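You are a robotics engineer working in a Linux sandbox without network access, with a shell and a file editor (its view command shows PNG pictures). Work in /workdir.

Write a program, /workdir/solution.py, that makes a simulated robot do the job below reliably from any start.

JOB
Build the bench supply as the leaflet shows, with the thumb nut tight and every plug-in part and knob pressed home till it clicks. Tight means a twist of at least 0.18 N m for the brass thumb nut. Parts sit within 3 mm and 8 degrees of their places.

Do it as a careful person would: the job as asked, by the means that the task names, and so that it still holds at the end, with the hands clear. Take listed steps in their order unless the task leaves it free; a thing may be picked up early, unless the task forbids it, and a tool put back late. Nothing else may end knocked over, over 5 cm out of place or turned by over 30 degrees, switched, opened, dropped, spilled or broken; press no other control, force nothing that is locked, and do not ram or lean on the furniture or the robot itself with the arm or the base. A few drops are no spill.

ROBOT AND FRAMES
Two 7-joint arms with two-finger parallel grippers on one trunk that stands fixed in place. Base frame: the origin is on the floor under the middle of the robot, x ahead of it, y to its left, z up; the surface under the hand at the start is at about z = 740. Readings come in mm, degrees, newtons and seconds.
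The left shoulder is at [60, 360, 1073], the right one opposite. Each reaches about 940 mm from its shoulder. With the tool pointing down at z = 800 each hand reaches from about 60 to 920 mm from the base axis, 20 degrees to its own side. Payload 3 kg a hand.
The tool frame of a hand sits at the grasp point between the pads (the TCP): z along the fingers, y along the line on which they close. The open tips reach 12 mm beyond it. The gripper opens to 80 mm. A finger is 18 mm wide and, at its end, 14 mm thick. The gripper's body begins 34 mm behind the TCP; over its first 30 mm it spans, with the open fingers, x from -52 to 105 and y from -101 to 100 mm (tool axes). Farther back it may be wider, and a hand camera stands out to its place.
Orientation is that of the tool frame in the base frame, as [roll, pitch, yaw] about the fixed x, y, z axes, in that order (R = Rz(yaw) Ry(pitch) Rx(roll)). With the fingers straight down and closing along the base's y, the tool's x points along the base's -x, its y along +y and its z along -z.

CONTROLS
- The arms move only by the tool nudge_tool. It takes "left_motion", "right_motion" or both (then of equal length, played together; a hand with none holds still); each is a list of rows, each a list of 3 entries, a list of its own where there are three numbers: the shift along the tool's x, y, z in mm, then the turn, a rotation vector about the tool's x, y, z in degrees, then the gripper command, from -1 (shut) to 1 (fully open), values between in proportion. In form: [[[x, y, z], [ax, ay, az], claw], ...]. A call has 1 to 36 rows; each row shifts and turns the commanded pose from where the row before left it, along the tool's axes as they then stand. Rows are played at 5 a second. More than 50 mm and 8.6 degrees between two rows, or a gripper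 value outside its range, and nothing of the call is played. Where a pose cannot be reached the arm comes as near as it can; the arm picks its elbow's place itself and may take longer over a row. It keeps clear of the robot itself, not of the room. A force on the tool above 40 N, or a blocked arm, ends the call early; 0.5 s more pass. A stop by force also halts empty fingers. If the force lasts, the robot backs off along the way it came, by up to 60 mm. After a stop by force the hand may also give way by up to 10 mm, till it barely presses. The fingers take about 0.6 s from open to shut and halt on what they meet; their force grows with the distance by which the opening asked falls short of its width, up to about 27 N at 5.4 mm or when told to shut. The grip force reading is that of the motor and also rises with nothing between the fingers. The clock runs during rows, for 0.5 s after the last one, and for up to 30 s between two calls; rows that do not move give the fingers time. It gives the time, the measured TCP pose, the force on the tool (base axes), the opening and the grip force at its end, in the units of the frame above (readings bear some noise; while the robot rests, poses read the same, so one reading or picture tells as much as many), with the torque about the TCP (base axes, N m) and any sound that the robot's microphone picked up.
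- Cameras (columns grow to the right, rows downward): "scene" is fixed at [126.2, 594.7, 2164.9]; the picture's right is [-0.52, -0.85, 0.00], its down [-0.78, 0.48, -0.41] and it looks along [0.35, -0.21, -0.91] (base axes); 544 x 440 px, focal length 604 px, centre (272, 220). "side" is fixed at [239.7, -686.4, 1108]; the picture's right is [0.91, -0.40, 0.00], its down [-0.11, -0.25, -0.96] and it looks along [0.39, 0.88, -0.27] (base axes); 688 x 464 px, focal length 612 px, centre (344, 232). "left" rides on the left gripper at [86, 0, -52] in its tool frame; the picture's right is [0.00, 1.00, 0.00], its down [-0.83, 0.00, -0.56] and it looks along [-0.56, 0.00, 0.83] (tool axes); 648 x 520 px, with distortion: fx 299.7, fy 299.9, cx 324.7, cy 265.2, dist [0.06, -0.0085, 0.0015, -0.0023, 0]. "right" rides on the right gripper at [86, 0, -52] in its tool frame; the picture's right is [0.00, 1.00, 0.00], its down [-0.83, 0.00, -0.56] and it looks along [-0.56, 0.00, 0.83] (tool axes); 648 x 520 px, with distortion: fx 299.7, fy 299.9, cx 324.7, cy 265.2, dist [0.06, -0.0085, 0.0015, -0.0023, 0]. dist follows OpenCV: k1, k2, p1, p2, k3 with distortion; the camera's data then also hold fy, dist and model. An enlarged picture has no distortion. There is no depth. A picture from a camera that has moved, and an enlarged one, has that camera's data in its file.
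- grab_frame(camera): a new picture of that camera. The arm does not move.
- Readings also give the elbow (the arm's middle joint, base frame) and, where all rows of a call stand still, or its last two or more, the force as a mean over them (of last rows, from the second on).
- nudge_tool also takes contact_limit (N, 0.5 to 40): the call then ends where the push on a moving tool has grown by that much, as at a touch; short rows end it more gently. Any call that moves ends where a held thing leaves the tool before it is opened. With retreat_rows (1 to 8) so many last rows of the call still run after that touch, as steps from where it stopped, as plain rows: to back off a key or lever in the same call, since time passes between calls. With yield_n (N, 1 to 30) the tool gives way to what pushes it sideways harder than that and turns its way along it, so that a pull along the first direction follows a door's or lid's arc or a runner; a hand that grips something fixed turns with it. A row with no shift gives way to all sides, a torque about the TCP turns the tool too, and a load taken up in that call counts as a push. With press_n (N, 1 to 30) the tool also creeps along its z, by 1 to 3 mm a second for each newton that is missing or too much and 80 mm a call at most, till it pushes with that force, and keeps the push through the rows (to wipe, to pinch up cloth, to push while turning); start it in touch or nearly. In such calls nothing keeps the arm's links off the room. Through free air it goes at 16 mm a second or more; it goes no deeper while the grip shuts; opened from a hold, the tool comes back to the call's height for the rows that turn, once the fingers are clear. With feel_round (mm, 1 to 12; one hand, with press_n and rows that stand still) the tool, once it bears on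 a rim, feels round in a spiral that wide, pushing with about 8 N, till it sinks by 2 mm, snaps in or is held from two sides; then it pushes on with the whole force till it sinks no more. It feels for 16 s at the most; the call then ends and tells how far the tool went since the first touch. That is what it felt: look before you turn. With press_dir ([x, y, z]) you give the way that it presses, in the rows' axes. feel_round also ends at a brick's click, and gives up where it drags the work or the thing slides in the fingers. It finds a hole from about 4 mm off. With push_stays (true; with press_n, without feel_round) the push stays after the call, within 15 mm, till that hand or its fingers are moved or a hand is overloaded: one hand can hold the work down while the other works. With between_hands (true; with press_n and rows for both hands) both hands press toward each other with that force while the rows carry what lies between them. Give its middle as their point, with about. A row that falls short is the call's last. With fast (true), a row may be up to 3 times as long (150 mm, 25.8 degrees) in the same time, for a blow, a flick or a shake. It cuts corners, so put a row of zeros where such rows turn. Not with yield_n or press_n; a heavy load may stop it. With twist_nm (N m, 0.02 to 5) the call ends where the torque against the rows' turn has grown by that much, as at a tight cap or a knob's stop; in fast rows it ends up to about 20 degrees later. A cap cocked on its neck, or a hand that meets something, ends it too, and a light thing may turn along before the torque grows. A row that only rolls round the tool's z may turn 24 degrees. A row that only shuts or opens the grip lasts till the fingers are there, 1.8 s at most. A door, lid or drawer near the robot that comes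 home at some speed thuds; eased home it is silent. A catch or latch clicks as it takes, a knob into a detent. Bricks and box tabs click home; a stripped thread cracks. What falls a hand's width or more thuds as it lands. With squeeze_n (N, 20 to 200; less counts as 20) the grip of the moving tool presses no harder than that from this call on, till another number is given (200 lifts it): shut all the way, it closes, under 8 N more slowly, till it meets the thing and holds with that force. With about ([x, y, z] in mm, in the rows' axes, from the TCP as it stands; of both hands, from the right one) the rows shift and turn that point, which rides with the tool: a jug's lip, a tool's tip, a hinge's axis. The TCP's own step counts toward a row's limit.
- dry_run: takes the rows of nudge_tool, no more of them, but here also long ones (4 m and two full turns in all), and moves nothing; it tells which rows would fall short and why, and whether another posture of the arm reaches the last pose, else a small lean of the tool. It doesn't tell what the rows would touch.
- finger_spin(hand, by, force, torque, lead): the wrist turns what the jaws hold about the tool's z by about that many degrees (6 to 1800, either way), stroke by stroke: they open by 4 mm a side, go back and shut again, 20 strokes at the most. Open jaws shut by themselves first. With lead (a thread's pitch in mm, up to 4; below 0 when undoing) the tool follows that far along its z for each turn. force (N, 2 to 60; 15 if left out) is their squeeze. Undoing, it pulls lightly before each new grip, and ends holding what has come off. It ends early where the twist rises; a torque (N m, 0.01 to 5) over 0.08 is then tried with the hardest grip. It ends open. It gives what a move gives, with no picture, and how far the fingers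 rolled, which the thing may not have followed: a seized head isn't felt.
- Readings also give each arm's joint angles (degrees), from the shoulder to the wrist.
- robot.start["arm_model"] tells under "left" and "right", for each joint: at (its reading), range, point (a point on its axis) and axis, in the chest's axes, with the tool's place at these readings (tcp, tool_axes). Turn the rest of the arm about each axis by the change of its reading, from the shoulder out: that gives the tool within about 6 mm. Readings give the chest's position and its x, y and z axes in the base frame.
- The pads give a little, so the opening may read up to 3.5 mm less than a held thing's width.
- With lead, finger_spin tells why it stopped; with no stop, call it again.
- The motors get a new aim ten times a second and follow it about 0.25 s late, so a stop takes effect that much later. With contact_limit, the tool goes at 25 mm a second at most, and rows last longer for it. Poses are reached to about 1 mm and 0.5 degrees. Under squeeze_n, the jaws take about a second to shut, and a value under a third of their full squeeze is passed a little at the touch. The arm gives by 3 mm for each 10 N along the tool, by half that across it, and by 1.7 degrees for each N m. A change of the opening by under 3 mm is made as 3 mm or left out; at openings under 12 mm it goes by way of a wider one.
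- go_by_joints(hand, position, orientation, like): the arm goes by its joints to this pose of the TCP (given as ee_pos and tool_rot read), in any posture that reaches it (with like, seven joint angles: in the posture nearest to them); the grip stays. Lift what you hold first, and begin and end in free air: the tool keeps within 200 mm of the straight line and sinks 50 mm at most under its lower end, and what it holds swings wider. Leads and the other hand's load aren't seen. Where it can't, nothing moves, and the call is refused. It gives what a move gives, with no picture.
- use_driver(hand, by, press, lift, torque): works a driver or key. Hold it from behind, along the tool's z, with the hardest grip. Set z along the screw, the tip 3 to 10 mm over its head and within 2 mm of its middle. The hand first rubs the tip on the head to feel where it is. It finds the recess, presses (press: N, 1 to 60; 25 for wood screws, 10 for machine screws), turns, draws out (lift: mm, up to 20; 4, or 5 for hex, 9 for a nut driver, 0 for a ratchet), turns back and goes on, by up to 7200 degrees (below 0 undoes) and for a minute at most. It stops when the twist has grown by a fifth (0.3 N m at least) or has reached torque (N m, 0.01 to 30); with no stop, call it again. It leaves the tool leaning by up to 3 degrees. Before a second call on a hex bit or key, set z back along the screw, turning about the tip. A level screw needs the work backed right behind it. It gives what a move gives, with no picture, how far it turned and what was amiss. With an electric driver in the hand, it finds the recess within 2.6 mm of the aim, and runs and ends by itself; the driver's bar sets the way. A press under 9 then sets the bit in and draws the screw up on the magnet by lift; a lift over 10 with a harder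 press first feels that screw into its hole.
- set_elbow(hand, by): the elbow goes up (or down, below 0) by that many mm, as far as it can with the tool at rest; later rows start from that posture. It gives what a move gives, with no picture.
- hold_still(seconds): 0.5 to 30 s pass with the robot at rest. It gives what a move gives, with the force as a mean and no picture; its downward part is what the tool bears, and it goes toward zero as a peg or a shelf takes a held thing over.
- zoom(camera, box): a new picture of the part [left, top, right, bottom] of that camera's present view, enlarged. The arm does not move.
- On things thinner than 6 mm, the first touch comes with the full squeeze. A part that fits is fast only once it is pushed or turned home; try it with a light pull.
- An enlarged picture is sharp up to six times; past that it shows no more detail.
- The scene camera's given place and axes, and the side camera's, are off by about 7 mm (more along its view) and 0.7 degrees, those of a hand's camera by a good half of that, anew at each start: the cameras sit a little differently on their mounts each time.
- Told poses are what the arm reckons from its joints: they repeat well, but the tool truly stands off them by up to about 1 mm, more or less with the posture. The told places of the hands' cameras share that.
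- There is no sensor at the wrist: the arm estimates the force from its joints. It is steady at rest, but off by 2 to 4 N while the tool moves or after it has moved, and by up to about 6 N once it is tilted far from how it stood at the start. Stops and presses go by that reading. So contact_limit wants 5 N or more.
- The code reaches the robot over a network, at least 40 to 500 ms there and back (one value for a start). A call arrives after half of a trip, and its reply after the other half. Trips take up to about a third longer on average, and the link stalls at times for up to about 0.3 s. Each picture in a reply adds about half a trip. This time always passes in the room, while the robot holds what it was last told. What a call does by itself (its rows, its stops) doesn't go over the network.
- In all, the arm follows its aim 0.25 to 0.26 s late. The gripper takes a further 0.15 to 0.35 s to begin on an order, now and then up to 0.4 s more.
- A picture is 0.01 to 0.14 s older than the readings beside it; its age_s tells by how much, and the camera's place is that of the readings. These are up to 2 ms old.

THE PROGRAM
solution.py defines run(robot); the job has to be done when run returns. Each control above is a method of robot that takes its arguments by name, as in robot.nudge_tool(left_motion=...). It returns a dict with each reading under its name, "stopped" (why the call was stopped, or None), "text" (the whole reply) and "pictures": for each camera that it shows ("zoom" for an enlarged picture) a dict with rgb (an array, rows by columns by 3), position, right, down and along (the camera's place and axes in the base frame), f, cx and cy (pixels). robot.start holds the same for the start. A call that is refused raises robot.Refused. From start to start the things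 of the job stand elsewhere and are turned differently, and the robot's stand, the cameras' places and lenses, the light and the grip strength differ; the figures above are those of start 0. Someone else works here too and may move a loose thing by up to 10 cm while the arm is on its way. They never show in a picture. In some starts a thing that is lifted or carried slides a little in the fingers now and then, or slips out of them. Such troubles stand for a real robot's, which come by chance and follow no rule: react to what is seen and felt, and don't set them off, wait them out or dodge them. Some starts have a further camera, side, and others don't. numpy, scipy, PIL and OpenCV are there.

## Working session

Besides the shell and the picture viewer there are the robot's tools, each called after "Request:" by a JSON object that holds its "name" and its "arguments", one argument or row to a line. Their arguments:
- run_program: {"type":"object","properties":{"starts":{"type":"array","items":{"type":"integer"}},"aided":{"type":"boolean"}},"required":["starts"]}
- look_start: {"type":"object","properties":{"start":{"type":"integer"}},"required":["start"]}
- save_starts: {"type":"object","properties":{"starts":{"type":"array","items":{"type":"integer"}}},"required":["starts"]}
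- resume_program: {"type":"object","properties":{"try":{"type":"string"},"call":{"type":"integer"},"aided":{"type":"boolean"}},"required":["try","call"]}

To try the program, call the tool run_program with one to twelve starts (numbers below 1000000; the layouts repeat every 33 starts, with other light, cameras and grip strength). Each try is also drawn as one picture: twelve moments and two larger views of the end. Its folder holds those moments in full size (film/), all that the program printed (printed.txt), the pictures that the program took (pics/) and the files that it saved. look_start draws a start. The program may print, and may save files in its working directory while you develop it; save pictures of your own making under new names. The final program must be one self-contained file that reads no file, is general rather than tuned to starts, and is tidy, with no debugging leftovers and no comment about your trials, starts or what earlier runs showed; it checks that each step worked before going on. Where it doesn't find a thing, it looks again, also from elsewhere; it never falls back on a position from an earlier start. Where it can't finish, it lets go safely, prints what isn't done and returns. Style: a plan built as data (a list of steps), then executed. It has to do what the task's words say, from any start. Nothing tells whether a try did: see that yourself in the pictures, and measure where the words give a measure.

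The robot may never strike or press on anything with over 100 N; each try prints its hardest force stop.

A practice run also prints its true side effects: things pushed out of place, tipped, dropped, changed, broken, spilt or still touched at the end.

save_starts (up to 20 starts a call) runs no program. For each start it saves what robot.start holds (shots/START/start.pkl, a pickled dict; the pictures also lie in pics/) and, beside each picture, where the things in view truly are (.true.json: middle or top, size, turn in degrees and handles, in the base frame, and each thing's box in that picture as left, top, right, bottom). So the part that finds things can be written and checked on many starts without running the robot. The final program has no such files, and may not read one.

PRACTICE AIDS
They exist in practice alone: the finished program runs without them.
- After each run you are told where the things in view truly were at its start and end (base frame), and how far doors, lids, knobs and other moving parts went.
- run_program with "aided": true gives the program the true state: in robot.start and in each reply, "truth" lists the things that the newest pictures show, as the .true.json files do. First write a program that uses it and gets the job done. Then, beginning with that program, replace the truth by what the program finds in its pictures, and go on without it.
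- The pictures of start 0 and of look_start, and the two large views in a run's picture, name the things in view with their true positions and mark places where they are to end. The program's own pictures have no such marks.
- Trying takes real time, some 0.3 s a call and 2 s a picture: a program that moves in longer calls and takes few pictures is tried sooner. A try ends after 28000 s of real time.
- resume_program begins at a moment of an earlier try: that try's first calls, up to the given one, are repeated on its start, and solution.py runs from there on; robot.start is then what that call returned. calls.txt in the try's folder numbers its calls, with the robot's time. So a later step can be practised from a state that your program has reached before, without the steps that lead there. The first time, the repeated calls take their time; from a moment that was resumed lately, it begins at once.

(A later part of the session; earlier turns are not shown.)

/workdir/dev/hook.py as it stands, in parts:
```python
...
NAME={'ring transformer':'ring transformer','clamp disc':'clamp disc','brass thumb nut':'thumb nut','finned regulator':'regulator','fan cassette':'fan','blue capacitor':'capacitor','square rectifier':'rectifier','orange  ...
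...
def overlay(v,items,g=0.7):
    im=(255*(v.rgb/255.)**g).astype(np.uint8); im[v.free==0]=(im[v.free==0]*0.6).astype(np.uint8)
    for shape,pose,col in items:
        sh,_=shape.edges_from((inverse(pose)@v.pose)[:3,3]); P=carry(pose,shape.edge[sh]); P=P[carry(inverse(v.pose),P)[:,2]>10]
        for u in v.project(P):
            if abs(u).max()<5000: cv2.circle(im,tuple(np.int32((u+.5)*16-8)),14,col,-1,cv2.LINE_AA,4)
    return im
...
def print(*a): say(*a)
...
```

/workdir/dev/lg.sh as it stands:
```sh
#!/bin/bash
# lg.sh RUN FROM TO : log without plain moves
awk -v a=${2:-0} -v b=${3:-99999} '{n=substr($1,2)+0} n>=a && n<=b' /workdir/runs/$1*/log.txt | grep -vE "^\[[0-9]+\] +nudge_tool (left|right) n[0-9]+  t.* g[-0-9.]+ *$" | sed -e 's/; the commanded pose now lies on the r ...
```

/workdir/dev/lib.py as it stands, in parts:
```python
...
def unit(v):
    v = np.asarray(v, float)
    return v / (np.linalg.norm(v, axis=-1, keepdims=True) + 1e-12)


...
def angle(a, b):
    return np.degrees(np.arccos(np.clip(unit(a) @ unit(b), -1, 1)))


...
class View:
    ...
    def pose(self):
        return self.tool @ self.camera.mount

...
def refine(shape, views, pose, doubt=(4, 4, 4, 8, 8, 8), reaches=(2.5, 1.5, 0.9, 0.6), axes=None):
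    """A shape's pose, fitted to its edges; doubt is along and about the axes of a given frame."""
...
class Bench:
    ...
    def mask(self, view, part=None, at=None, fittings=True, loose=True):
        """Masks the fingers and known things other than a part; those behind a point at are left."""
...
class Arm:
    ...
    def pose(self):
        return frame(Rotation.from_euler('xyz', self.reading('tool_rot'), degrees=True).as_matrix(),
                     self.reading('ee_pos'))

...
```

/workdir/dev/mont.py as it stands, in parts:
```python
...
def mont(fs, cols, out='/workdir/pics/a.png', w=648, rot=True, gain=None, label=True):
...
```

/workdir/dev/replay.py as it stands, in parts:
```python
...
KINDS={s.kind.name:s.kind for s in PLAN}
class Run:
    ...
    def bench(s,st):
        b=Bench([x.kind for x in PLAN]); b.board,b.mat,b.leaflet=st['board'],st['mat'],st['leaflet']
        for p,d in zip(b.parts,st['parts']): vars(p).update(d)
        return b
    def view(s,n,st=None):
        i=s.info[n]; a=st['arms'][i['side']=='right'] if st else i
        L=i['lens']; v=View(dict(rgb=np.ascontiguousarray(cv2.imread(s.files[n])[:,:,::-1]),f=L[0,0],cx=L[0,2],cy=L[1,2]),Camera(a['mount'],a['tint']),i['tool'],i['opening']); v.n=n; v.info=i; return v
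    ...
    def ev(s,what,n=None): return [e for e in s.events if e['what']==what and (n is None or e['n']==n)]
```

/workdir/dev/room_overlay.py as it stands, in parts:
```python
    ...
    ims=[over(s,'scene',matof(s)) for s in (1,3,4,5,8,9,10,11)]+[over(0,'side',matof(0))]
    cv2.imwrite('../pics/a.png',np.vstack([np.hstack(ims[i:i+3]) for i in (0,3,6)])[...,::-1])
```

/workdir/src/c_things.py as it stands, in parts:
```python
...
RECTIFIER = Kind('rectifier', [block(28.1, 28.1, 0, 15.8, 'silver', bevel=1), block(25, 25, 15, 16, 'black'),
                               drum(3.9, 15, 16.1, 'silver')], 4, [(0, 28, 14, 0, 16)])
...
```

```bash
cd /workdir; W=220 bash dev/lg.sh 012_start0 0 140
```

```text
[11] sight_fingers 0.73 [ 81.9 6.7 -46.5] 0.5s
[11] find_board [615.5 243.1 768.6] yaw -89.9 0.84 3.2s
[20] calibrate [615.7 244.6 768.2] yaw -90.0 0.87 1.4s
[20] find_mat [640.6 243.9 752.2] yaw 0.0 0.81 1.1s
[27] sight_fingers 0.66 [ 87.5 2.9 -53.6] 0.2s
[35] calibrate [615.8 244.4 768. ] yaw -89.8 0.85 1.3s
[56] find_mat [640.6 244.1 752.2] yaw 0.1 0.88 4.1s
[56] find_leaflet [883.6 232.8 874.8] yaw -1.4 0.79 1.2s
[56] find 19/20 41s: ring tran 1.10 [762. 640. 765.] t1; red knob 1.03 [ 592. -100. 762.] t1; thumb nut 1.01 [673. 688. 746.] t8; relay 1.01 [ 793. -188. 751.] t88; clamp dis 1.00 [507. 661. 752.] t17; white kno 0.97 [53
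[56] == pick ring transformer real 126s
[56] plan pick left top w56 lean14 c1.4 at [760.8 639.2 774.9] g[ 0. -1.9 9.9] 2.2s
[58] part ring transformer 0.77/0.97 at [761.8 639.7 766.4] moved [ 1.6 124.3] err[-0.2 0.7 0.4] tilt 0.3/0
[58] settled [761.8 639.7 766.4] err[-0.2 0.7 0.4] tilt 0.3/0
[58] plan pick left top w56 lean15 c1.5 at [760.8 641.3 776.3] g[-0. 1.9 9.9] 1.1s
[61] part ring transformer 0.67/0.88 at [744.6 605.9 766.7] moved [38. 49.4] err[-0.4 0.9 0.7] tilt 0.6/0
[61] settled [744.5 605.7 766.8] err[-0.5 0.7 0.8] tilt 0.0/0
[61] plan pick left top w56 lean15 c1.2 at [743.5 607.3 776.7] g[-0. 1.9 9.9] 1.2s
[63] part ring transformer 0.68/0.98 at [744.4 605.6 766.9] moved [ 0.1 136.3] err[-0.6 0.6 0.9] tilt 0.2/0
[63] part ring transformer 0.74/0.96 at [744.5 605.6 766.8] moved [0.1 0.7] err[-0.5 0.6 0.8] tilt 0.2/0
[63] settled [744.4 605.6 766.8] err[-0.6 0.6 0.8] tilt 0.1/0
[63] plan pick left top w56 lean15 c1.2 at [743.5 607.3 776.7] g[-0. 1.9 9.9] 0.7s
[68] left n6 {'contact_limit': 8} t161 p[743.7 606.8 777. ] r[-179.9 15. 120.1] F[-0.2 2. 0.6] o61.6 g0.1 
[71] held ring transformer 0.67/0.90 moved [-0.1 0. 0.7 -0.3 0.7 -0.6] err[-0.3 0.4 -0. ] tilt 0.6/0 0.1s
[71] held ring transformer 0.66/0.91 moved [ 0.1 0.2 0.5 -0.6 0.8 -1. ] err[-0.1 0.6 -0.2] tilt 0.7/0 0.1s
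[71] == fit ring transformer real 162s
[73] held ring transformer 0.49/0.94 moved [ 0.3 0. -0.4 -0. -0.3 0. ] err[ 0.4 -0.1 -0.8] tilt 0.3/1 0.1s
[73] held ring transformer 0.49/0.93 moved [ 0.4 0.1 -0.5 -0.1 -0.3 0.1] err[ 0.6 0. -0.9] tilt 0.3/1 0.1s
[73] board [615.9 244.5 768.3] yaw -90.0 0.88
[76] left n13 {'contact_limit': 7} t173 p[674.6 347.8 793.6] r[-179.9 15.3 -179.6] F[ 1.3 1.2 -1.6] o55.8 g26.6 
[79] home ring transformer 0.93 [ 0.2 -0.7 0.5 -0.3 0.3 -0.4] err[-0.1 -0.6 0.5] tilt 0.1/0
[79] == pick clamp disc real 173s
[79] plan pick left top w22 lean17 c1.8 at [507.2 664. 761.4] g[-0. 0. 10.1] 0.6s
[81] part clamp disc 0.69/0.93 at [506.2 661.3 752.8] moved [ 1.4 14.1] err[-0.8 0.3 -0.2] tilt 17.7/18
[81] settled [506.2 661.3 752.8] err[-0.8 0.3 -0.2] tilt 17.7/18
[81] plan pick left top w22 lean18 c1.8 at [506.2 664.3 762.4] g[-0. 0. 10.1] 0.3s
[84] part clamp disc 0.72/0.93 at [507. 661.5 752.8] moved [ 0.8 39.8] err[-0. 0.5 -0.2] tilt 18.0/18
[84] part clamp disc 0.74/0.90 at [506.8 661.1 753.9] moved [ 1.1 65.3] err[-0.2 0.1 0.9] tilt 18.4/18
[84] settled [506.8 661.1 753.9] err[-0.2 0.1 0.9] tilt 18.4/18
[84] plan pick left top w22 lean18 c1.5 at [506.8 664.3 763.4] g[-0. 0. 10.1] 0.6s
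[89] left n6 {'contact_limit': 8} t199 p[507. 663.6 762.6] r[180. -18.7 -90.2] F[2.4 0.6 0.2] o27.7 g0.0 
[92] held clamp disc 0.65/0.93 moved [-0.2 -0. 0.7 0.3 1.3 -0.3] err[-0.2 0.1 -1. ] tilt 19.7/18 0.1s
[92] held clamp disc 0.64/0.94 moved [-0.4 -0.1 0.8 0.8 1. 1. ] err[-0.3 0. -0.8] tilt 19.5/18 0.1s
[92] == fit clamp disc real 190s
[94] held clamp disc 0.40/0.95 moved [-0.2 -0.1 0.2 -0.1 -1.4 -0. ] err[-0.1 0.2 -0.6] tilt 1.4/2 0.1s
[94] held clamp disc 0.42/0.98 moved [-0.5 -0.3 0.5 -1. -2.1 4.3] err[-0.4 0. -0.3] tilt 2.3/2 0.1s
[94] board [615.8 244.3 768.3] yaw -90.1 0.90
[98] left n7 {'contact_limit': 7} t212 p[674.6 346.7 812.4] r[ 179.8 -0.4 -170.3] F[0.7 0.8 0.7] o20.9 g27.2 
[101] home clamp disc 0.89 [-0.4 0.2 -0.1 -0. -0.4 0.1] err[0.9 0.3 0.3] tilt 0.1/0
[101] == pick thumb nut real 203s
[101] plan pick left top w28 lean8 c1.3 at [673.7 688.8 756.1] g[-0. 0. 9.8] 0.2s
[103] part thumb nut 0.69/0.69 at [673.1 687.9 746.9] moved [ 0.6 109.1] err[ 0.1 -0.1 -0.1] tilt 0.6/0
[103] settled [672.7 688. 747.7] err[-0.3 -0. 0.7] tilt 0.0/0
[103] plan pick left top w28 lean0 c0.7 at [672.7 688. 757.5] g[-0. 0. 9.8] 0.3s
[106] part thumb nut 0.68/0.74 at [673.1 688. 747.1] moved [ 0.7 135. ] err[0.1 0. 0.1] tilt 2.0/0
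[106] part thumb nut 0.73/0.73 at [673.4 688.1 746.7] moved [0.5 7.5] err[ 0.4 0.1 -0.3] tilt 2.0/0
[106] settled [672.8 688. 747.7] err[-0.2 -0. 0.7] tilt 0.1/0
[106] plan pick left top w28 lean0 c0.7 at [672.8 688. 757.5] g[-0. 0. 9.8] 0.1s
[109] left n6 {'contact_limit': 8} t228 p[673.2 687.9 757.6] r[180. 0.1 180. ] F[ 1.1 0.5 -0.3] o33.8 g0.0 
[112] held thumb nut 0.64/0.77 moved [ 0.2 0. -0.4 0.5 2.2 -0.2] err[ 0.1 0.2 -0.1] tilt 2.2/0 0.1s
[112] held thumb nut 0.63/0.77 moved [ 0.4 0.1 -0.6 -0.1 2.2 -0.1] err[ 0.3 0.3 -0.3] tilt 2.2/0 0.1s
[112] == fit thumb nut real 214s
[114] held thumb nut 0.55/0.96 moved [ 0.3 -0.1 -0.2 -0. 0.2 0. ] err[ 0.7 0.1 -0.7] tilt 0.3/2 0.1s
[114] held thumb nut 0.60/0.94 moved [-0.4 -0.1 0.2 0.6 -0.5 5.8] err[ 0. 0. -0.2] tilt 0.4/2 0.1s
[114] board [616.2 244.3 768. ] yaw -90.0 0.86
[119] left n5 {'contact_limit': 7} t241 p[676.3 347.2 835.1] r[179.3 2.1 172.2] F[-0.3 2.6 0.4] o27.4 g26.8 stopped in row 4 (left hand): CONTACT 
[120] left n5 {'press_n': 12, 'press_dir': [0.04, -0.01, 1.0], 'feel_round': 3} t246 p[675.7 347.4 831. ] r[179.5 2.7 172.3] F[1.4 1.3 1.7] o27.4 g27.1 stopped in row 5 (left hand): it sank and bears again, or is held fr
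[121] left n5 {'press_n': 6, 'press_dir': [0.05, -0.01, 1.0]} t248 p[675.7 347.4 831. ] r[179.5 2.7 172.3] F[-0.5 1.6 5. ] o27.4 g27.4 
[122] finger_spin left n0 {'hand': 'left', 'by': 1800, 'force': 15, 'torque': 0.28, 'lead': 1.0} t313 p[675.3 347.3 829.3] r[-178.2 -1.9 -49. ] F[ 1.8 1.7 -0.2] o42.8 g0.1 fingers rolled: 1120.0 | strokes: 7
[129] finger_spin left n0 {'hand': 'left', 'by': 1800, 'force': 15, 'torque': 0.28, 'lead': 1.0} t381 p[675.7 347.2 826. ] r[179.4 -1. -39.9] F[1.6 1.2 0. ] o41.8 g0.1 fingers rolled: 890.0 | strokes: 6
[135] finger_spin left n0 {'hand': 'left', 'by': 1800, 'force': 15, 'torque': 0.28, 'lead': 1.0} t419 p[675.1 347.5 825. ] r[-179.9 0.2 51.7] F[0.2 2.4 0.4] o41.8 g0.0 the twist at the wrist rose to the torque asked for 
[138] home thumb nut 0.66 [ 0.1 1.1 0.3 -1.8 -1.4 0.3] err[ 1.3 -0.8 0.6] tilt 0.1/0
[138] == pick fan real 545s
[138] plan pick right side w54 lean1 c2.2 at [670.6 -48.7 768.7] g[-7.3 0. -0. ] 1.2s
 File "solution.py", line 2089, in run
 try: _run(Proxy(robot,start))
 ~~~~^^^^^^^^^^^^^^^^^^^^
 File "solution.py", line 1952, in run
 job.carry_out(step)
 ~~~~~~~~~~~~~^^^^^^
 File "solution.py", line 2066, in carry_out
 try: return _co(self,step)
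 ~~~^^^^^^^^^^^
 File "solution.py", line 1804, in carry_out
 raise Missing('too many tries')
<run_path>.Missing: too many tries
```

View /workdir/runs/012_start0/film.png

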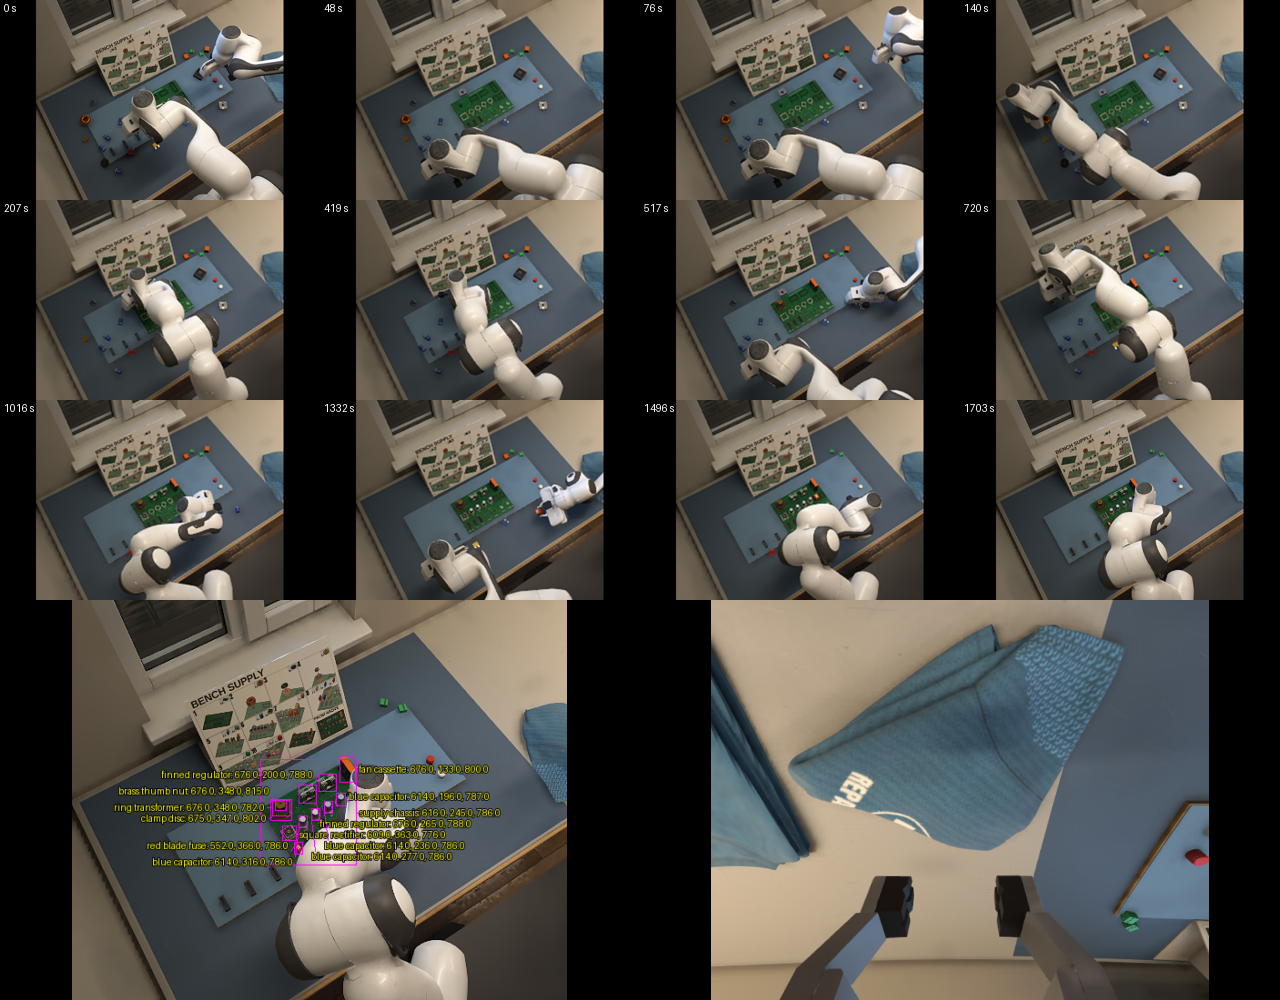

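```bash
cd /workdir; W=200 bash dev/lg.sh 012_start0 138 330 | grep -v "^ "
```

```text
[138] home thumb nut 0.66 [ 0.1 1.1 0.3 -1.8 -1.4 0.3] err[ 1.3 -0.8 0.6] tilt 0.1/0
[138] == pick fan real 545s
[138] plan pick right side w54 lean1 c2.2 at [670.6 -48.7 768.7] g[-7.3 0. -0. ] 1.2s
[141] part fan 0.69/1.00 at [671.2 -48.4 760.5] moved [1.1 0.8] err[ 0.2 -0.4 -0.5] tilt 89.1/90
[141] settled [671.1 -48.4 760.8] err[ 0.1 -0.4 -0.2] tilt 89.6/90
[141] plan pick right side w54 lean0 c2.3 at [671.1 -48.4 768.1] g[-7.3 0. -0. ] 0.1s
[144] part fan 0.63/1.00 at [670.8 -49. 760.7] moved [0.7 0.2] err[-0.2 -1. -0.3] tilt 89.8/90
[144] part fan 0.70/0.96 at [670.8 -48.5 761.2] moved [0.8 0.4] err[-0.2 -0.5 0.2] tilt 90.1/90
[144] settled [670.8 -48.5 761.2] err[-0.2 -0.5 0.2] tilt 90.1/90
[144] plan pick right side w54 lean0 c1.9 at [670.9 -48.5 768.5] g[-7.3 0. -0. ] 0.0s
[147] right n6 {'contact_limit': 8} t444 p[670.7 -48.5 768.8] r[-179.7 -0.1 112.2] F[0.5 0.1 0.3] o60.1 g0.0 
[150] held fan 0.56/0.92 moved [-0.5 -0.2 0.1 -0.3 -0.5 -0.1] err[-1.2 0.4 -0.3] tilt 89.6/90 0.1s
[150] held fan 0.57/0.88 moved [-0.5 -0.2 0.1 -0.5 -0.5 -0.2] err[-1.2 0.4 -0.3] tilt 89.6/90 0.1s
[150] == hand_over fan real 561s
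[153] held fan 0.46/0.98 moved [ 0. -0. -0.2 -0.1 0.2 0. ] err[-0.5 0.2 -0. ] tilt 45.2/45 0.1s
[153] held fan 0.46/0.98 moved [ 0. -0. -0.2 -0.2 0.2 0. ] err[-0.5 0.2 -0. ] tilt 45.2/45 0.1s
[156] held fan 0.53/1.00 moved [-0.5 0.1 0.7 0.3 -0.1 0. ] err[-0.6 -0. 0.3] tilt 45.2/45 0.1s
[158] left n6 {'contact_limit': 8} t467 p[406.3 56.8 877.6] r[-179.4 45.4 70.5] F[ 1.3 2.7 -1.4] o59.8 g0.0 
[163] held fan 0.47/1.00 moved [-0.2 0.1 -0.4 -0.2 0. -0. ] err[-0.3 0.3 -0.2] tilt 45.2/45 0.1s
[163] held fan 0.47/1.00 moved [-0.2 0.1 -0.4 -0.2 0. -0.1] err[-0.3 0.3 -0.2] tilt 45.2/45 0.1s
[163] == fit fan real 584s
[165] held fan 0.49/0.98 moved [-0.1 -0.1 0.2 -0. -0.1 -0.2] err[-1.1 -0.5 -0.4] tilt 0.2/0 0.1s
[165] held fan 0.49/0.98 moved [-0.1 -0.1 0.2 -0.1 -0.1 -0.2] err[-1.1 -0.5 -0.4] tilt 0.2/0 0.1s
[165] board [615.5 244.3 767.9] yaw -89.9 0.86
[167] left n4 {'contact_limit': 7} t484 p[675.9 133.1 829.1] r[-179.8 0.3 90. ] F[1. 1.3 0.2] o53.3 g26.9 stopped in row 4 (left hand): CONTACT 
[168] left n10 {'press_n': 22, 'press_dir': [0.01, 0.0, 1.0]} t486 p[675.9 132.5 827.7] r[-179.8 0.2 90.2] F[-8.8 4.3 22.8] o53.3 g26.8 heard: snap
[171] home fan 1.00 [-0.5 -0. 0.4 -0. -0. 0.1] err[-0.2 -0.5 -0.1] tilt 0.1/0
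[171] == pick regulator real 600s
[171] plan pick right side w40 lean1 c1.8 at [455.9 -51.2 758.5] g[ -0. 6.3 -16. ] 1.0s
[175] part regulator 0.59/0.95 at [442.1 -42.3 751.1] moved [1.3 0.6] err[ 0.1 -0.3 0.1] tilt 90.4/90
[175] settled [442.1 -42.2 751.1] err[ 0.1 -0.2 0.1] tilt 90.2/90
[175] plan pick right side w40 lean0 c1.8 at [456. -50.3 757.5] g[ -0. 6.3 -16. ] 0.0s
[178] part regulator 0.38/0.93 at [442. -41.9 751.3] moved [0.4 0.6] err[-0. 0.1 0.3] tilt 90.8/90
[178] part regulator 0.52/0.94 at [442.2 -42.1 751.5] moved [0.4 0.2] err[ 0.2 -0.1 0.5] tilt 90.6/90
[178] settled [442.2 -42.1 751.4] err[ 0.2 -0.1 0.4] tilt 90.2/90
[178] plan pick right side w40 lean0 c1.5 at [456. -50.2 757.8] g[ -0. 6.3 -16. ] 0.0s
[181] right n6 {'contact_limit': 8} t517 p[456.3 -50. 757.8] r[-179.9 0.2 -30.5] F[-1.2 -1.3 -0.5] o46.4 g0.0 
[184] held regulator 0.32/0.96 moved [-0.6 -0.3 0.2 -0. -0.1 -0.1] err[-0.2 0.4 -0.1] tilt 90.2/90 0.1s
[184] held regulator 0.32/0.96 moved [-0.7 -0.3 0.2 0.1 -0.1 -0.2] err[-0.3 0.4 -0.1] tilt 90.2/90 0.1s
[184] == hand_over regulator real 617s
[186] held regulator 0.09/0.95 moved [ 0.6 -0. 0.8 0.1 2.3 0.1] err[-0.4 0.1 -0.6] tilt 47.3/47 0.1s
[186] held regulator 0.61/0.71 moved [ 4.7 0.3 -14.5 -2.9 30.6 -9.7] err[ 3.7 0.4 -15.9] tilt 75.9/47 0.1s
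[189] held regulator 0.42/0.95 moved [-0.5 -0. 0.2 -0.1 -0.4 0.1] err[ 0.2 -0.1 -0.2] tilt 46.9/47 0.1s
[191] left n6 {'contact_limit': 8} t539 p[403.6 50.8 868.7] r[-179.6 -46.8 -110.3] F[2.1 2.2 0.8] o46.4 g0.1 
[196] held regulator 0.55/0.96 moved [-0.1 0.1 -0.1 0.1 -0.5 -0. ] err[-0.1 -0.1 0.2] tilt 46.3/47 0.1s
[196] held regulator 0.55/0.96 moved [-0.1 0.1 -0.1 0.1 -0.5 -0.1] err[-0.1 -0. 0.2] tilt 46.3/47 0.1s
[196] == fit regulator real 640s
[198] held regulator -0.04/0.98 moved [-0. -0.1 -0. 0. 0.6 -0.1] err[-0.5 0.5 -0.6] tilt 0.6/1 0.1s
[198] held regulator -0.04/0.98 moved [-0. -0.1 0. 0. 0.7 -0. ] err[-0.5 0.4 -0.6] tilt 0.7/1 0.1s
[198] board [615.7 244.6 768.5] yaw -89.8 0.85
[200] left n4 {'contact_limit': 7} t557 p[675.5 265.1 805.1] r[-179.6 -0.1 179.6] F[1.1 0.7 1.2] o39.2 g27.0 stopped in row 4 (left hand): CONTACT 
[201] left n10 {'press_n': 22, 'press_dir': [-0.0, 0.01, 1.0]} t560 p[675.7 264.8 803.8] r[-179.7 0.1 179.8] F[-9.3 2.1 21.8] o39.2 g27.0 heard: snap
[204] home regulator 0.99 [-0.1 -0.4 0.3 0. -0.1 -0.1] err[ 0.6 -0.2 0.3] tilt 0.1/0
[204] == pick regulator real 657s
[204] plan pick left side w40 lean15 c9.6 at [746.9 295.9 773.6] g[-0. 9.1 1.4] 3.0s
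[206] part regulator 0.35/0.93 at [746.1 296.4 763.3] moved [1.3 4.4] err[ 0.1 -0.6 0.3] tilt 90.1/90
[206] settled [746.1 296.4 763.3] err[ 0.1 -0.6 0.3] tilt 90.0/90
[206] plan pick left side w40 lean15 c9.6 at [747.4 296.3 772.4] g[-0. 9.1 1.4] 2.2s
[209] part regulator 0.39/0.99 at [746.3 296.7 763.3] moved [0.3 0.3] err[ 0.3 -0.3 0.3] tilt 90.3/90
[209] part regulator 0.39/0.96 at [746.3 296.6 762.8] moved [0.4 0.1] err[ 0.3 -0.4 -0.2] tilt 90.3/90
[209] settled [746.3 296.6 762.9] err[ 0.3 -0.4 -0.1] tilt 90.2/90
[209] plan pick left side w40 lean15 c9.3 at [747.7 296.4 772. ] g[-0. 9.1 1.4] 2.2s
[213] left n7 {'contact_limit': 8} t584 p[747.7 296.7 772.3] r[-180. -15.2 174.1] F[ 0.9 1.9 -0.7] o46.4 g0.1 
[216] held regulator 0.37/0.97 moved [ 0.2 0.3 -0.3 0.2 0.3 0.1] err[-0.5 -0.2 -0.8] tilt 90.5/90 0.1s
[216] held regulator 0.37/0.98 moved [ 0.2 0.4 -0.4 0.1 0.3 0.1] err[-0.5 -0.2 -0.9] tilt 90.5/90 0.1s
[216] == put_down regulator real 679s
[216] put_down left side w40 lean15 c2.3 at [386.4 55. 761.3] g[-0. 9.2 1.4] 6.2s
[218] left n8 {'contact_limit': 6} t600 p[387. 55.5 762. ] r[179.7 -14.6 179.8] F[1.9 0.6 1. ] o39.2 g27.0 
[220] == pick regulator real 695s
[220] plan pick right side w40 lean0 c2.0 at [372.6 55.5 759.1] g[ -0. 6.3 -13. ] 2.6s
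[223] part regulator 0.53/0.92 at [384.1 55.7 751.2] moved [2.2 0.9] err[ 0.1 -0.3 0.2] tilt 89.8/90
[223] settled [384.1 55.7 751.2] err[ 0.1 -0.3 0.2] tilt 89.9/90
[223] plan pick right side w40 lean0 c2.3 at [371. 55.5 757.5] g[ -0. 6.3 -13. ] 0.5s
[226] part regulator 0.17/0.97 at [384.2 55.5 751.5] moved [0.4 0.4] err[ 0.2 -0.5 0.5] tilt 90.2/90
[226] part regulator 0.37/0.95 at [384.1 55.5 751.5] moved [0.2 0.1] err[ 0.1 -0.5 0.5] tilt 90.2/90
[226] settled [384.1 55.5 751.5] err[ 0.1 -0.5 0.5] tilt 90.1/90
[226] plan pick right side w40 lean0 c2.0 at [371.1 55.3 757.9] g[ -0. 6.3 -13. ] 0.0s
[229] right n6 {'contact_limit': 8} t629 p[371.4 55.7 756.9] r[ 179.8 -0.2 -179. ] F[-0.5 0.8 0.3] o46.4 g0.1 
[232] held regulator 0.28/0.99 moved [-0.4 0.5 0.1 0. 0. 0.4] err[-0.3 -0. -0.2] tilt 90.2/90 0.1s
[232] held regulator 0.28/0.99 moved [-0.4 0.6 0.1 -0.1 0. 0.4] err[-0.3 0. -0.2] tilt 90.2/90 0.1s
[232] == hand_over regulator real 714s
[235] held regulator 0.09/0.98 moved [ 0.2 0. -0.2 -0.1 0.1 0.1] err[-0.2 0.2 -0.6] tilt 45.1/45 0.1s
[235] held regulator 0.50/0.79 moved [ -0.3 -0.4 -12.6 5.6 30.6 9.2] err[ -0.6 -0.2 -13.1] tilt 75.6/45 0.1s
[237] held regulator 0.42/0.96 moved [-0.6 0.1 -0.2 -0.1 -0.5 0. ] err[ 0.1 0.2 -0.3] tilt 44.5/45 0.1s
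[239] left n6 {'contact_limit': 8} t650 p[404.5 53.3 874.3] r[ 180. -44.6 -109.8] F[2.4 2.9 0.8] o47.5 g0.1 
[244] held regulator 0.55/0.97 moved [ 0. 0.1 0.3 0.1 -0.4 0.1] err[-0.2 0.2 -0.1] tilt 44.1/45 0.1s
[244] held regulator 0.55/0.95 moved [ 0. 0.1 0.2 0.1 0.4 -0.1] err[-0.3 0.3 -0.2] tilt 44.9/45 0.1s
[244] == fit regulator real 740s
[246] held regulator -0.01/0.95 moved [ 0. -0. -0.1 -0. 0.6 -0. ] err[-0.3 0.1 0.1] tilt 0.6/1 0.1s
[246] held regulator -0.01/0.95 moved [ 0. -0. -0.1 -0. 0.6 -0. ] err[-0.3 0.1 0.1] tilt 0.6/1 0.1s
[246] board [615.7 244.6 768.5] yaw -89.8 0.88
[249] left n4 {'contact_limit': 7} t671 p[675.7 199.9 809.5] r[ 179.9 0.3 -179.5] F[ 1.5 2.2 -0.8] o39.2 g26.3 stopped in row 4 (left hand): CONTACT 
[250] left n10 {'press_n': 22, 'press_dir': [0.01, -0.0, 1.0]} t673 p[676.2 199.7 808.5] r[ 179.9 0.3 -179.6] F[-7.5 4.6 20.1] o39.2 g26.7 heard: snap
[253] home regulator 0.98 [-0. -0.2 0. 0.2 0. 0. ] err[-0.1 -0.3 0.3] tilt 0.1/0
[275] find 1/1 1s: rectifier 0.79 [839. 561. 748.] t4
[275] == pick rectifier real 784s
[275] plan pick left top w28 lean29 c13.6 at [837.7 564.5 759.2] g[-0. 4.2 11.1] 0.8s
[275] plan pick left top w28 lean29 c13.6 at [837.7 564.5 759.2] g[-0. 4.2 11.1] 0.3s
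[278] part rectifier 0.73/0.95 at [838.7 561.6 748.2] moved [ 1. 90.8] err[-0.3 0.6 0.2] tilt 2.7/0
[278] settled [838.4 561.7 748.2] err[-0.6 0.7 0.2] tilt 0.0/0
[278] plan pick left top w28 lean15 c5.0 at [837. 563.7 762.1] g[ 0. -2.4 13.9] 0.7s
[280] part rectifier 0.49/0.96 at [839.2 561.2 748.6] moved [ 1. 90.2] err[0.2 0.2 0.6] tilt 0.9/0
[280] part rectifier 0.64/0.90 at [838.9 561.8 749.2] moved [0.9 1.4] err[-0.1 0.8 1.2] tilt 1.1/0
[280] settled [838.8 561.7 748.8] err[-0.2 0.7 0.8] tilt 0.2/0
[280] plan pick left top w28 lean15 c4.7 at [837.4 563.8 762.7] g[ 0. -2.4 13.9] 0.2s
[283] left n6 {'contact_limit': 8} t746 p[837.1 563.3 762.9] r[179.9 15.2 123.6] F[0.4 1.6 0.5] o34.2 g0.0 
[286] held rectifier 0.52/0.93 moved [-0.2 -0. -0.1 0.1 -0.1 0.2] err[ 0.1 0.3 -0.3] tilt 0.2/0 0.1s
[286] held rectifier 0.51/0.91 moved [ 0.1 -0. -0.3 0. -0.1 -0.1] err[ 0.4 0.3 -0.5] tilt 0.1/0 0.1s
[286] == fit rectifier real 798s
[288] held rectifier 0.31/0.99 moved [ 0.1 -0.1 -0.1 -0. -0.3 -0.1] err[ 0.7 -0.4 -0.5] tilt 0.6/0 0.1s
[288] held rectifier 0.31/0.99 moved [ 0.1 -0.1 -0.1 -0.2 -0.3 -0.3] err[ 0.7 -0.4 -0.5] tilt 0.7/0 0.1s
[288] board [615.6 244.4 768.5] yaw -89.9 0.90
[290] left n3 {'contact_limit': 7} t756 p[608.6 362.5 793.9] r[-179.7 14.4 -179.4] F[ 0.3 2. -0.2] o27.4 g27.5 stopped in row 3 (left hand): CONTACT 
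[291] left n5 {'press_n': 12, 'press_dir': [0.25, 0.01, 0.97], 'feel_round': 3} t765 p[607.8 362.4 791.5] r[179.2 15.4 180. ] F[0.8 0.3 3.6] o27.4 g26.6 stopped in row 5 (left hand): it sank and bears
[292] left n10 {'press_n': 22, 'press_dir': [0.27, -0.01, 0.96]} t767 p[608. 362.3 790.3] r[ 179.3 15.7 -179.9] F[-3.3 1.6 20.9] o27.4 g27.4 heard: snap
[295] home rectifier 0.88 [ 0.2 -0.1 0.3 0. -0.5 -0. ] err[ 0.5 -0.6 0.3] tilt 0.1/0
[295] == pick capacitor real 830s
[295] plan pick left other w36 lean1 c9.1 at [654.9 485.8 769.4] g[ 0. 6.6 -0. ] 1.8s
[297] part capacitor 0.62/0.79 at [654.9 485.4 764.3] moved [ 1.5 38.5] err[-0.1 -0.6 1.3] tilt 91.7/90
[297] settled [654.8 485.7 763.7] err[-0.2 -0.3 0.7] tilt 90.1/90
[297] plan pick left side w22 lean0 c9.1 at [665.1 477.8 768. ] g[ -0. 4.3 -13. ] 1.1s
[301] part capacitor 0.43/0.97 at [655. 485.9 764.3] moved [0.7 6.6] err[-0. -0.1 1.3] tilt 90.8/90
[301] part capacitor 0.56/0.87 at [655. 485.7 764. ] moved [ 0.4 79.5] err[ 0. -0.3 1. ] tilt 90.8/90
[301] settled [654.9 485.7 763.8] err[-0.1 -0.3 0.8] tilt 90.2/90
[301] plan pick left side w22 lean0 c8.7 at [665.2 477.7 768.2] g[ -0. 4.3 -13. ] 1.0s
[304] left n6 {'contact_limit': 8} t795 p[665.3 477.3 768.5] r[179.9 0.2 142. ] F[ 0.8 -0.3 0.2] o28.1 g0.0 
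[307] held capacitor 0.27/0.92 moved [-0. -0.2 0.1 -0.3 -0.5 -0.1] err[ 0.1 0.5 -1. ] tilt 90.7/90 0.1s
[307] held capacitor 0.28/0.92 moved [ 0.1 -0.2 -0. -1. -0.5 -0.3] err[ 0.2 0.6 -1.1] tilt 90.7/90 0.1s
[307] == put_down capacitor real 849s
[307] put_down left side w22 lean1 c2.3 at [371.6 55.1 756.7] g[ 1.4 4.5 -13.4] 9.7s
[309] left n8 {'contact_limit': 6} t816 p[371.4 55.3 756.6] r[179.9 -0.6 -0.2] F[ 2. 1.2 -0.1] o20.9 g27.1 
[311] == pick capacitor real 871s
[311] plan pick left side w22 lean2 c9.2 at [424.8 614.3 755.3] g[ -0. 4.3 -13. ] 0.6s
[314] part capacitor 0.60/0.85 at [434.6 622.7 751.3] moved [1. 2.5] err[-0.4 0.7 0.3] tilt 90.6/90
[314] settled [434.6 622.7 751.3] err[-0.4 0.7 0.3] tilt 90.1/90
[314] plan pick left side w22 lean0 c9.1 at [424.3 614.9 755.6] g[ -0. 4.3 -13. ] 0.6s
[317] part capacitor 0.52/0.84 at [433. 621.1 753.7] moved [ 3.3 33.5] err[-2. -0.9 2.7] tilt 93.7/90
[317] part capacitor 0.58/0.78 at [434.6 622.3 752.1] moved [ 2.5 86.2] err[-0.4 0.3 1.1] tilt 92.0/90
[317] settled [434.7 622.4 751.7] err[-0.3 0.4 0.7] tilt 89.9/90
[317] plan pick left side w22 lean0 c8.7 at [442.7 628.4 756. ] g[-0. 4.3 10. ] 0.5s
[319] part capacitor 0.52/0.86 at [433.7 621.7 753. ] moved [1.7 5. ] err[-1.3 -0.3 2. ] tilt 93.5/90
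[319] part capacitor 0.58/0.81 at [433.7 621.7 753. ] moved [0. 2.8] err[-1.3 -0.3 2. ] tilt 93.2/90
[319] settled [434.2 622. 752.1] err[-0.8 -0. 1.1] tilt 89.5/90
[319] plan pick left side w22 lean0 c8.6 at [442.1 628. 756.4] g[-0. 4.3 10. ] 0.6s
[322] left n6 {'contact_limit': 8} t847 p[443.2 628.1 756.9] r[-179.7 0.4 -143.1] F[ 1.3 2.2 -0.1] o27.7 g0.2 
[325] held capacitor 0.53/0.77 moved [ 0.5 -0.2 0. -0. -0. 0.1] err[ 0.6 0.5 -0.9] tilt 89.5/90 0.1s
[325] held capacitor 0.51/0.71 moved [-0.4 -0.2 0.8 -0.4 -3.3 -0.8] err[-0.3 0.5 -0.1] tilt 86.2/90 0.1s
[325] == put_down capacitor real 890s
[325] put_down left side w22 lean0 c3.1 at [396.5 204.7 756.9] g[-4.8 0.5 11.5] 9.1s
[327] left n7 {'contact_limit': 6} t866 p[396.1 205.4 756.9] r[ 179.8 0.1 -179.7] F[ 0.4 0.3 -0.2] o20.9 g26.9 stopped in row 7 (left hand): CONTACT 
[329] == pick capacitor real 911s
[329] plan pick left side w22 lean2 c9.1 at [589.1 640.1 768.4] g[ -0. 4.3 -13. ] 1.2s
```

```bash
cd /workdir/dev; cat mont.py; cat > t.py <<'E'
from replay import *
ims=[]
for name in ('012_start0','012_start1'):
    r=Run(name)
    for kind,what,cnt in (('capacitor','part',3),('capacitor','held',3),('thumb nut','part',3)):
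        es=[e for e in r.ev(what) if e['kind']==kind and len(e['views'])==1]
        for e in es[::max(1,len(es)//cnt)][:cnt]:
            v=r.view(e['views'][-1],e['state']); k=KINDS[kind]
            im=overlay(v,[(k.shape,e['pose'])],s=2,crop=(e['pose'][:3,3],26)); cv2.putText(im,f"{name[-1]} {e['n']}",(5,25),0,1,(255,255,0),2); ims.append(im)
cv2.imwrite('../pics/a.png',cv2.resize(np.vstack([np.hstack(ims[i:i+3]) for i in range(0,12,3)]),None,fx=.75,fy=.75,interpolation=cv2.INTER_AREA)[:,:,::-1])
E
rm -f ../pics/a.png; python3 t.py
```

```text
import sys, pickle, glob, numpy as np, cv2
def load(f):
    if f.endswith('.pkl'): return pickle.load(open(f,'rb'))['rgb']
    return cv2.imread(f)[:,:,::-1]
def mont(fs, cols, out='/workdir/pics/a.png', w=648, rot=True, gain=None, label=True):
    ims=[]
    for f in fs:
        a=load(f) if isinstance(f,str) else f
        if rot: a=a[::-1,::-1]
        a=cv2.resize(np.ascontiguousarray(a),(w,int(w*520/648)),interpolation=cv2.INTER_AREA)
        if gain: a=(255*(a/255.)**gain).astype(np.uint8)
        if label and isinstance(f,str): cv2.putText(a,f.split('/')[-1][:-4],(3,14),0,0.5,(255,255,0),1)
        ims.append(a)
    while len(ims)%cols: ims.append(np.zeros_like(ims[0]))
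    cv2.imwrite(out,np.vstack([np.hstack(ims[i:i+cols]) for i in range(0,len(ims),cols)])[:,:,::-1])
if __name__=='__main__':
    mont(sys.argv[4:], int(sys.argv[1]), w=int(sys.argv[2]), gain=float(sys.argv[3]))Traceback (most recent call last):
  File "/workdir/dev/t.py", line 10, in <module>
    cv2.imwrite('../pics/a.png',cv2.resize(np.vstack([np.hstack(ims[i:i+3]) for i in range(0,12,3)]),None,fx=.75,fy=.75,interpolation=cv2.INTER_AREA)[:,:,::-1])
                                           ~~~~~~~~~^^^^^^^^^^^^^^^^^^^^^^^^^^^^^^^^^^^^^^^^^^^^^^^^
    return _nx.concatenate(arrs, 0, dtype=dtype, casting=casting)
           ~~~~~~~~~~~~~~~^^^^^^^^^^^^^^^^^^^^^^^^^^^^^^^^^^^^^^^
ValueError: all the input array dimensions except for the concatenation axis must match exactly, but along dimension 1, the array at index 0 has size 1944 and the array at index 3 has size 1296
```

View /workdir/pics/a.png

```text
The path /workdir/pics/a.png does not exist. Please provide a valid path.
```

```bash
cd /workdir/dev; sed -i '$d' t.py; echo "mont(ims,4,w=400,rot=False)" >> t.py; python3 t.py
```

```text
(no output)
```

View /workdir/pics/a.png

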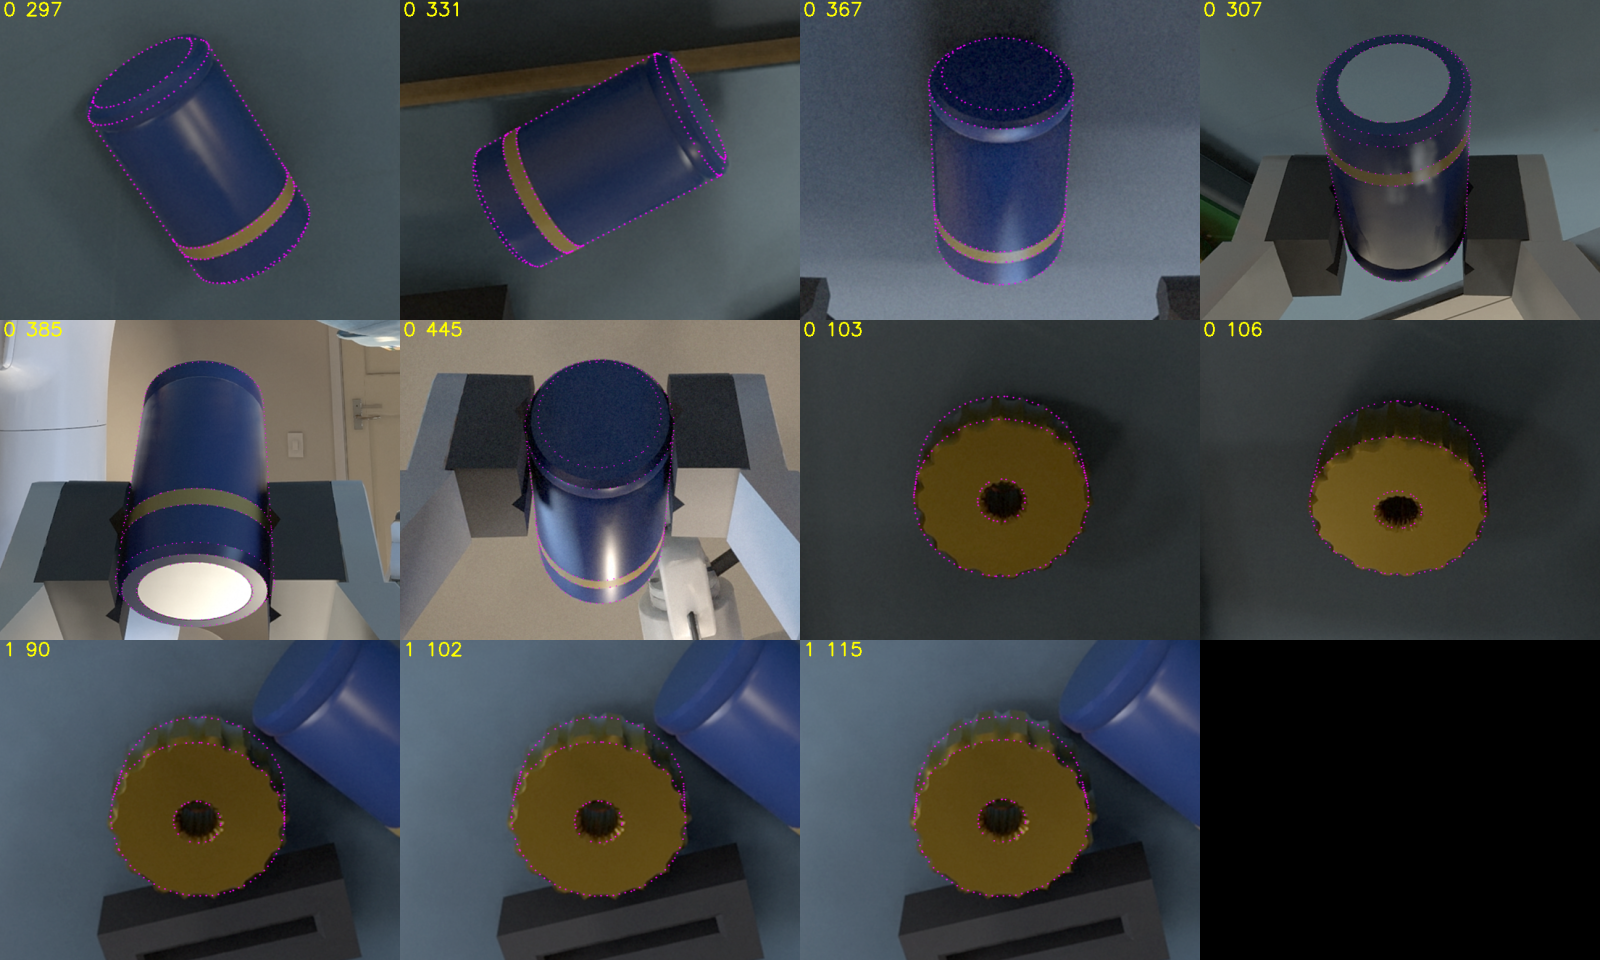

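```bash
cd /workdir/dev; cat > bias.py <<'E'
from replay import *
import sys
R={}
for name in sys.argv[1:]:
  for d in sorted(glob.glob(f'/workdir/runs/{name}*')):
    if not glob.glob(d+'/dev.pkl'): continue
    r=Run(d.split('/')[-1]); last=None
    for e in r.events:
        if e['what'] not in ('held','part') or len(e['views'])!=1 or (e['what'],e['views'])==last: continue
        last=e['what'],e['views']; i=r.info[e['views'][0]]; k=KINDS[e['kind']]
        c=[t for t in i['truth'] if NAME.get(t['name'])==k.name]
        if not c: continue
        t=min(c,key=lambda t:np.linalg.norm(e['pose'][:3,3]-t['centre']))
        v=r.bench(e['state']).mask(r.view(e['views'][0],e['state']),None,e['pose'][:3,3],loose=False)
        if e['what']=='held': p,s=refine(k.shape,[v],e['pose'],(1.5,.3,1.5,.7,3,.7),(1.5,1,.7,.5),e['tool'])
        else: p,s=refine(k.shape,[v],e['pose'],(2,2,1.5,5,5,5),(1.8,1.2,.8,.6))
        er=p[:3,3]-t['centre']
        if np.linalg.norm(er)>4: continue
        ray=p[:3,3]-v.pose[:3,3]
        R.setdefault((k.name,e['what']),[]).append([er@unit(ray),np.linalg.norm(ray),np.linalg.norm(np.cross(er,unit(ray))),abs(angle(p[:3,2],Z)-t['tilt']),s])
for k,a in sorted(R.items()):
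    a=np.array(a); print(f'{k[0]:17}{k[1]:5} n{len(a):3} depth {a[:,0].mean():5.2f} sd {a[:,0].std():.2f} ({100*(a[:,0]/a[:,1]).mean():5.2f}%) across {a[:,2].mean():.2f} tilt {a[:,3].mean():.1f} sup {a[:,4].mean():.2f} min {a[:,4].min():.2f}')
E
python3 bias.py 012 011 010
```

```text
blue fuse        part  n 14 depth -0.96 sd 0.05 (-0.57%) across 0.92 tilt 2.0 sup 0.95 min 0.94
capacitor        held  n 24 depth -1.19 sd 0.77 (-1.09%) across 0.44 tilt 0.6 sup 0.92 min 0.77
capacitor        part  n 17 depth -1.41 sd 1.05 (-1.00%) across 0.50 tilt 1.6 sup 0.89 min 0.78
clamp disc       held  n 10 depth  0.35 sd 0.40 ( 0.33%) across 0.64 tilt 0.4 sup 0.93 min 0.81
clamp disc       part  n 10 depth  0.15 sd 0.25 ( 0.10%) across 0.50 tilt 0.4 sup 0.92 min 0.89
fan              held  n 20 depth  0.59 sd 0.84 ( 0.48%) across 0.63 tilt 0.3 sup 0.96 min 0.79
fan              part  n  8 depth  0.36 sd 0.34 ( 0.23%) across 0.37 tilt 0.6 sup 0.98 min 0.96
rectifier        held  n 17 depth -1.22 sd 0.55 (-1.15%) across 0.50 tilt 0.9 sup 0.97 min 0.91
rectifier        part  n 28 depth  0.05 sd 0.52 ( 0.01%) across 0.51 tilt 64.7 sup 0.95 min 0.87
red fuse         held  n  6 depth -0.26 sd 0.90 (-0.27%) across 0.65 tilt 0.5 sup 0.98 min 0.96
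red fuse         part  n  4 depth -1.19 sd 0.65 (-0.79%) across 0.61 tilt 1.3 sup 0.97 min 0.96
regulator        held  n 44 depth -0.02 sd 0.33 (-0.00%) across 0.49 tilt 0.4 sup 0.97 min 0.94
regulator        part  n 29 depth -0.17 sd 0.24 (-0.11%) across 0.43 tilt 0.3 sup 0.94 min 0.90
relay            held  n  9 depth  0.04 sd 0.60 ( 0.04%) across 0.55 tilt 0.5 sup 0.98 min 0.92
relay            part  n  8 depth -0.03 sd 0.87 (-0.00%) across 0.73 tilt 1.3 sup 0.98 min 0.95
ring transformer held  n 10 depth -0.76 sd 0.55 (-0.75%) across 0.65 tilt 0.5 sup 0.93 min 0.85
ring transformer part  n 12 depth -0.69 sd 0.43 (-0.48%) across 0.70 tilt 15.2 sup 0.96 min 0.95
thumb nut        held  n  8 depth -0.95 sd 0.47 (-0.93%) across 0.42 tilt 2.2 sup 0.86 min 0.76
thumb nut        part  n 12 depth  1.35 sd 1.74 ( 0.79%) across 0.68 tilt 3.3 sup 0.72 min 0.63
```

```bash
cd /workdir/dev; cat > t.py <<'E'
from replay import *
ims=[]
for name in ('012_start2','012_start5'):
    r=Run(name); k=RECTIFIER
    es=[e for e in r.events if e.get('kind')=='rectifier' and e['what'] in('part','held') and len(e['views'])==1]
    seen=set()
    for e in es:
        if e['n'] in seen: continue
        seen.add(e['n']); t=[t for t in r.info[e['views'][0]]['truth'] if 'rect' in t['name']]
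        print(name[-1],e['what'],e['n'],round(angle(e['pose'][:3,2],Z)),t and t[0]['tilt'],end='; ')
        if len(seen)%4==1:
            v=r.view(e['views'][-1],e['state'])
            im=overlay(v,[(k.shape,e['pose'])],s=2,crop=(e['pose'][:3,3],28)); cv2.putText(im,f"{name[-1]} {e['n']} {e['what']}",(5,25),0,1,(255,255,0),2); ims.append(im)
mont(ims,4,w=400,rot=False)
E
rm -f ../pics/a.png; python3 t.py
```

```text
2 part 245 0 0; 2 part 249 174 0; 2 held 255 0 0; 2 part 261 3 0; 2 part 264 3 0; 2 held 273 1 0; 2 held 276 0 1; 2 part 295 2 0; 2 part 299 1 0; 2 held 305 1 0; 2 part 311 2 0; 2 part 314 1 0; 2 held 320 0 0; 2 held 322 0 0; 2 part 337 1 0; 2 part 341 178 0; 2 held 347 1 0; 2 part 354 2 0; 2 part 357 179 0; 2 held 363 1 0; 5 part 283 1 0; 5 part 286 179 0; 5 held 292 1 0; 5 part 299 2 0; 5 part 303 178 0; 5 held 309 1 0; 5 part 315 2 0; 5 part 318 178 0; 5 held 325 1 0; 5 part 332 1 0; 5 part 336 179 0; 5 held 342 2 0; 5 part 349 2 0; 5 part 353 179 0; 5 held 359 1 0; 5 part 365 2 0; 5 part 368 178 0; 5 held 374 1 0; 5 part 380 2 0; 5 part 383 178 0; 5 held 389 1 0; 
```

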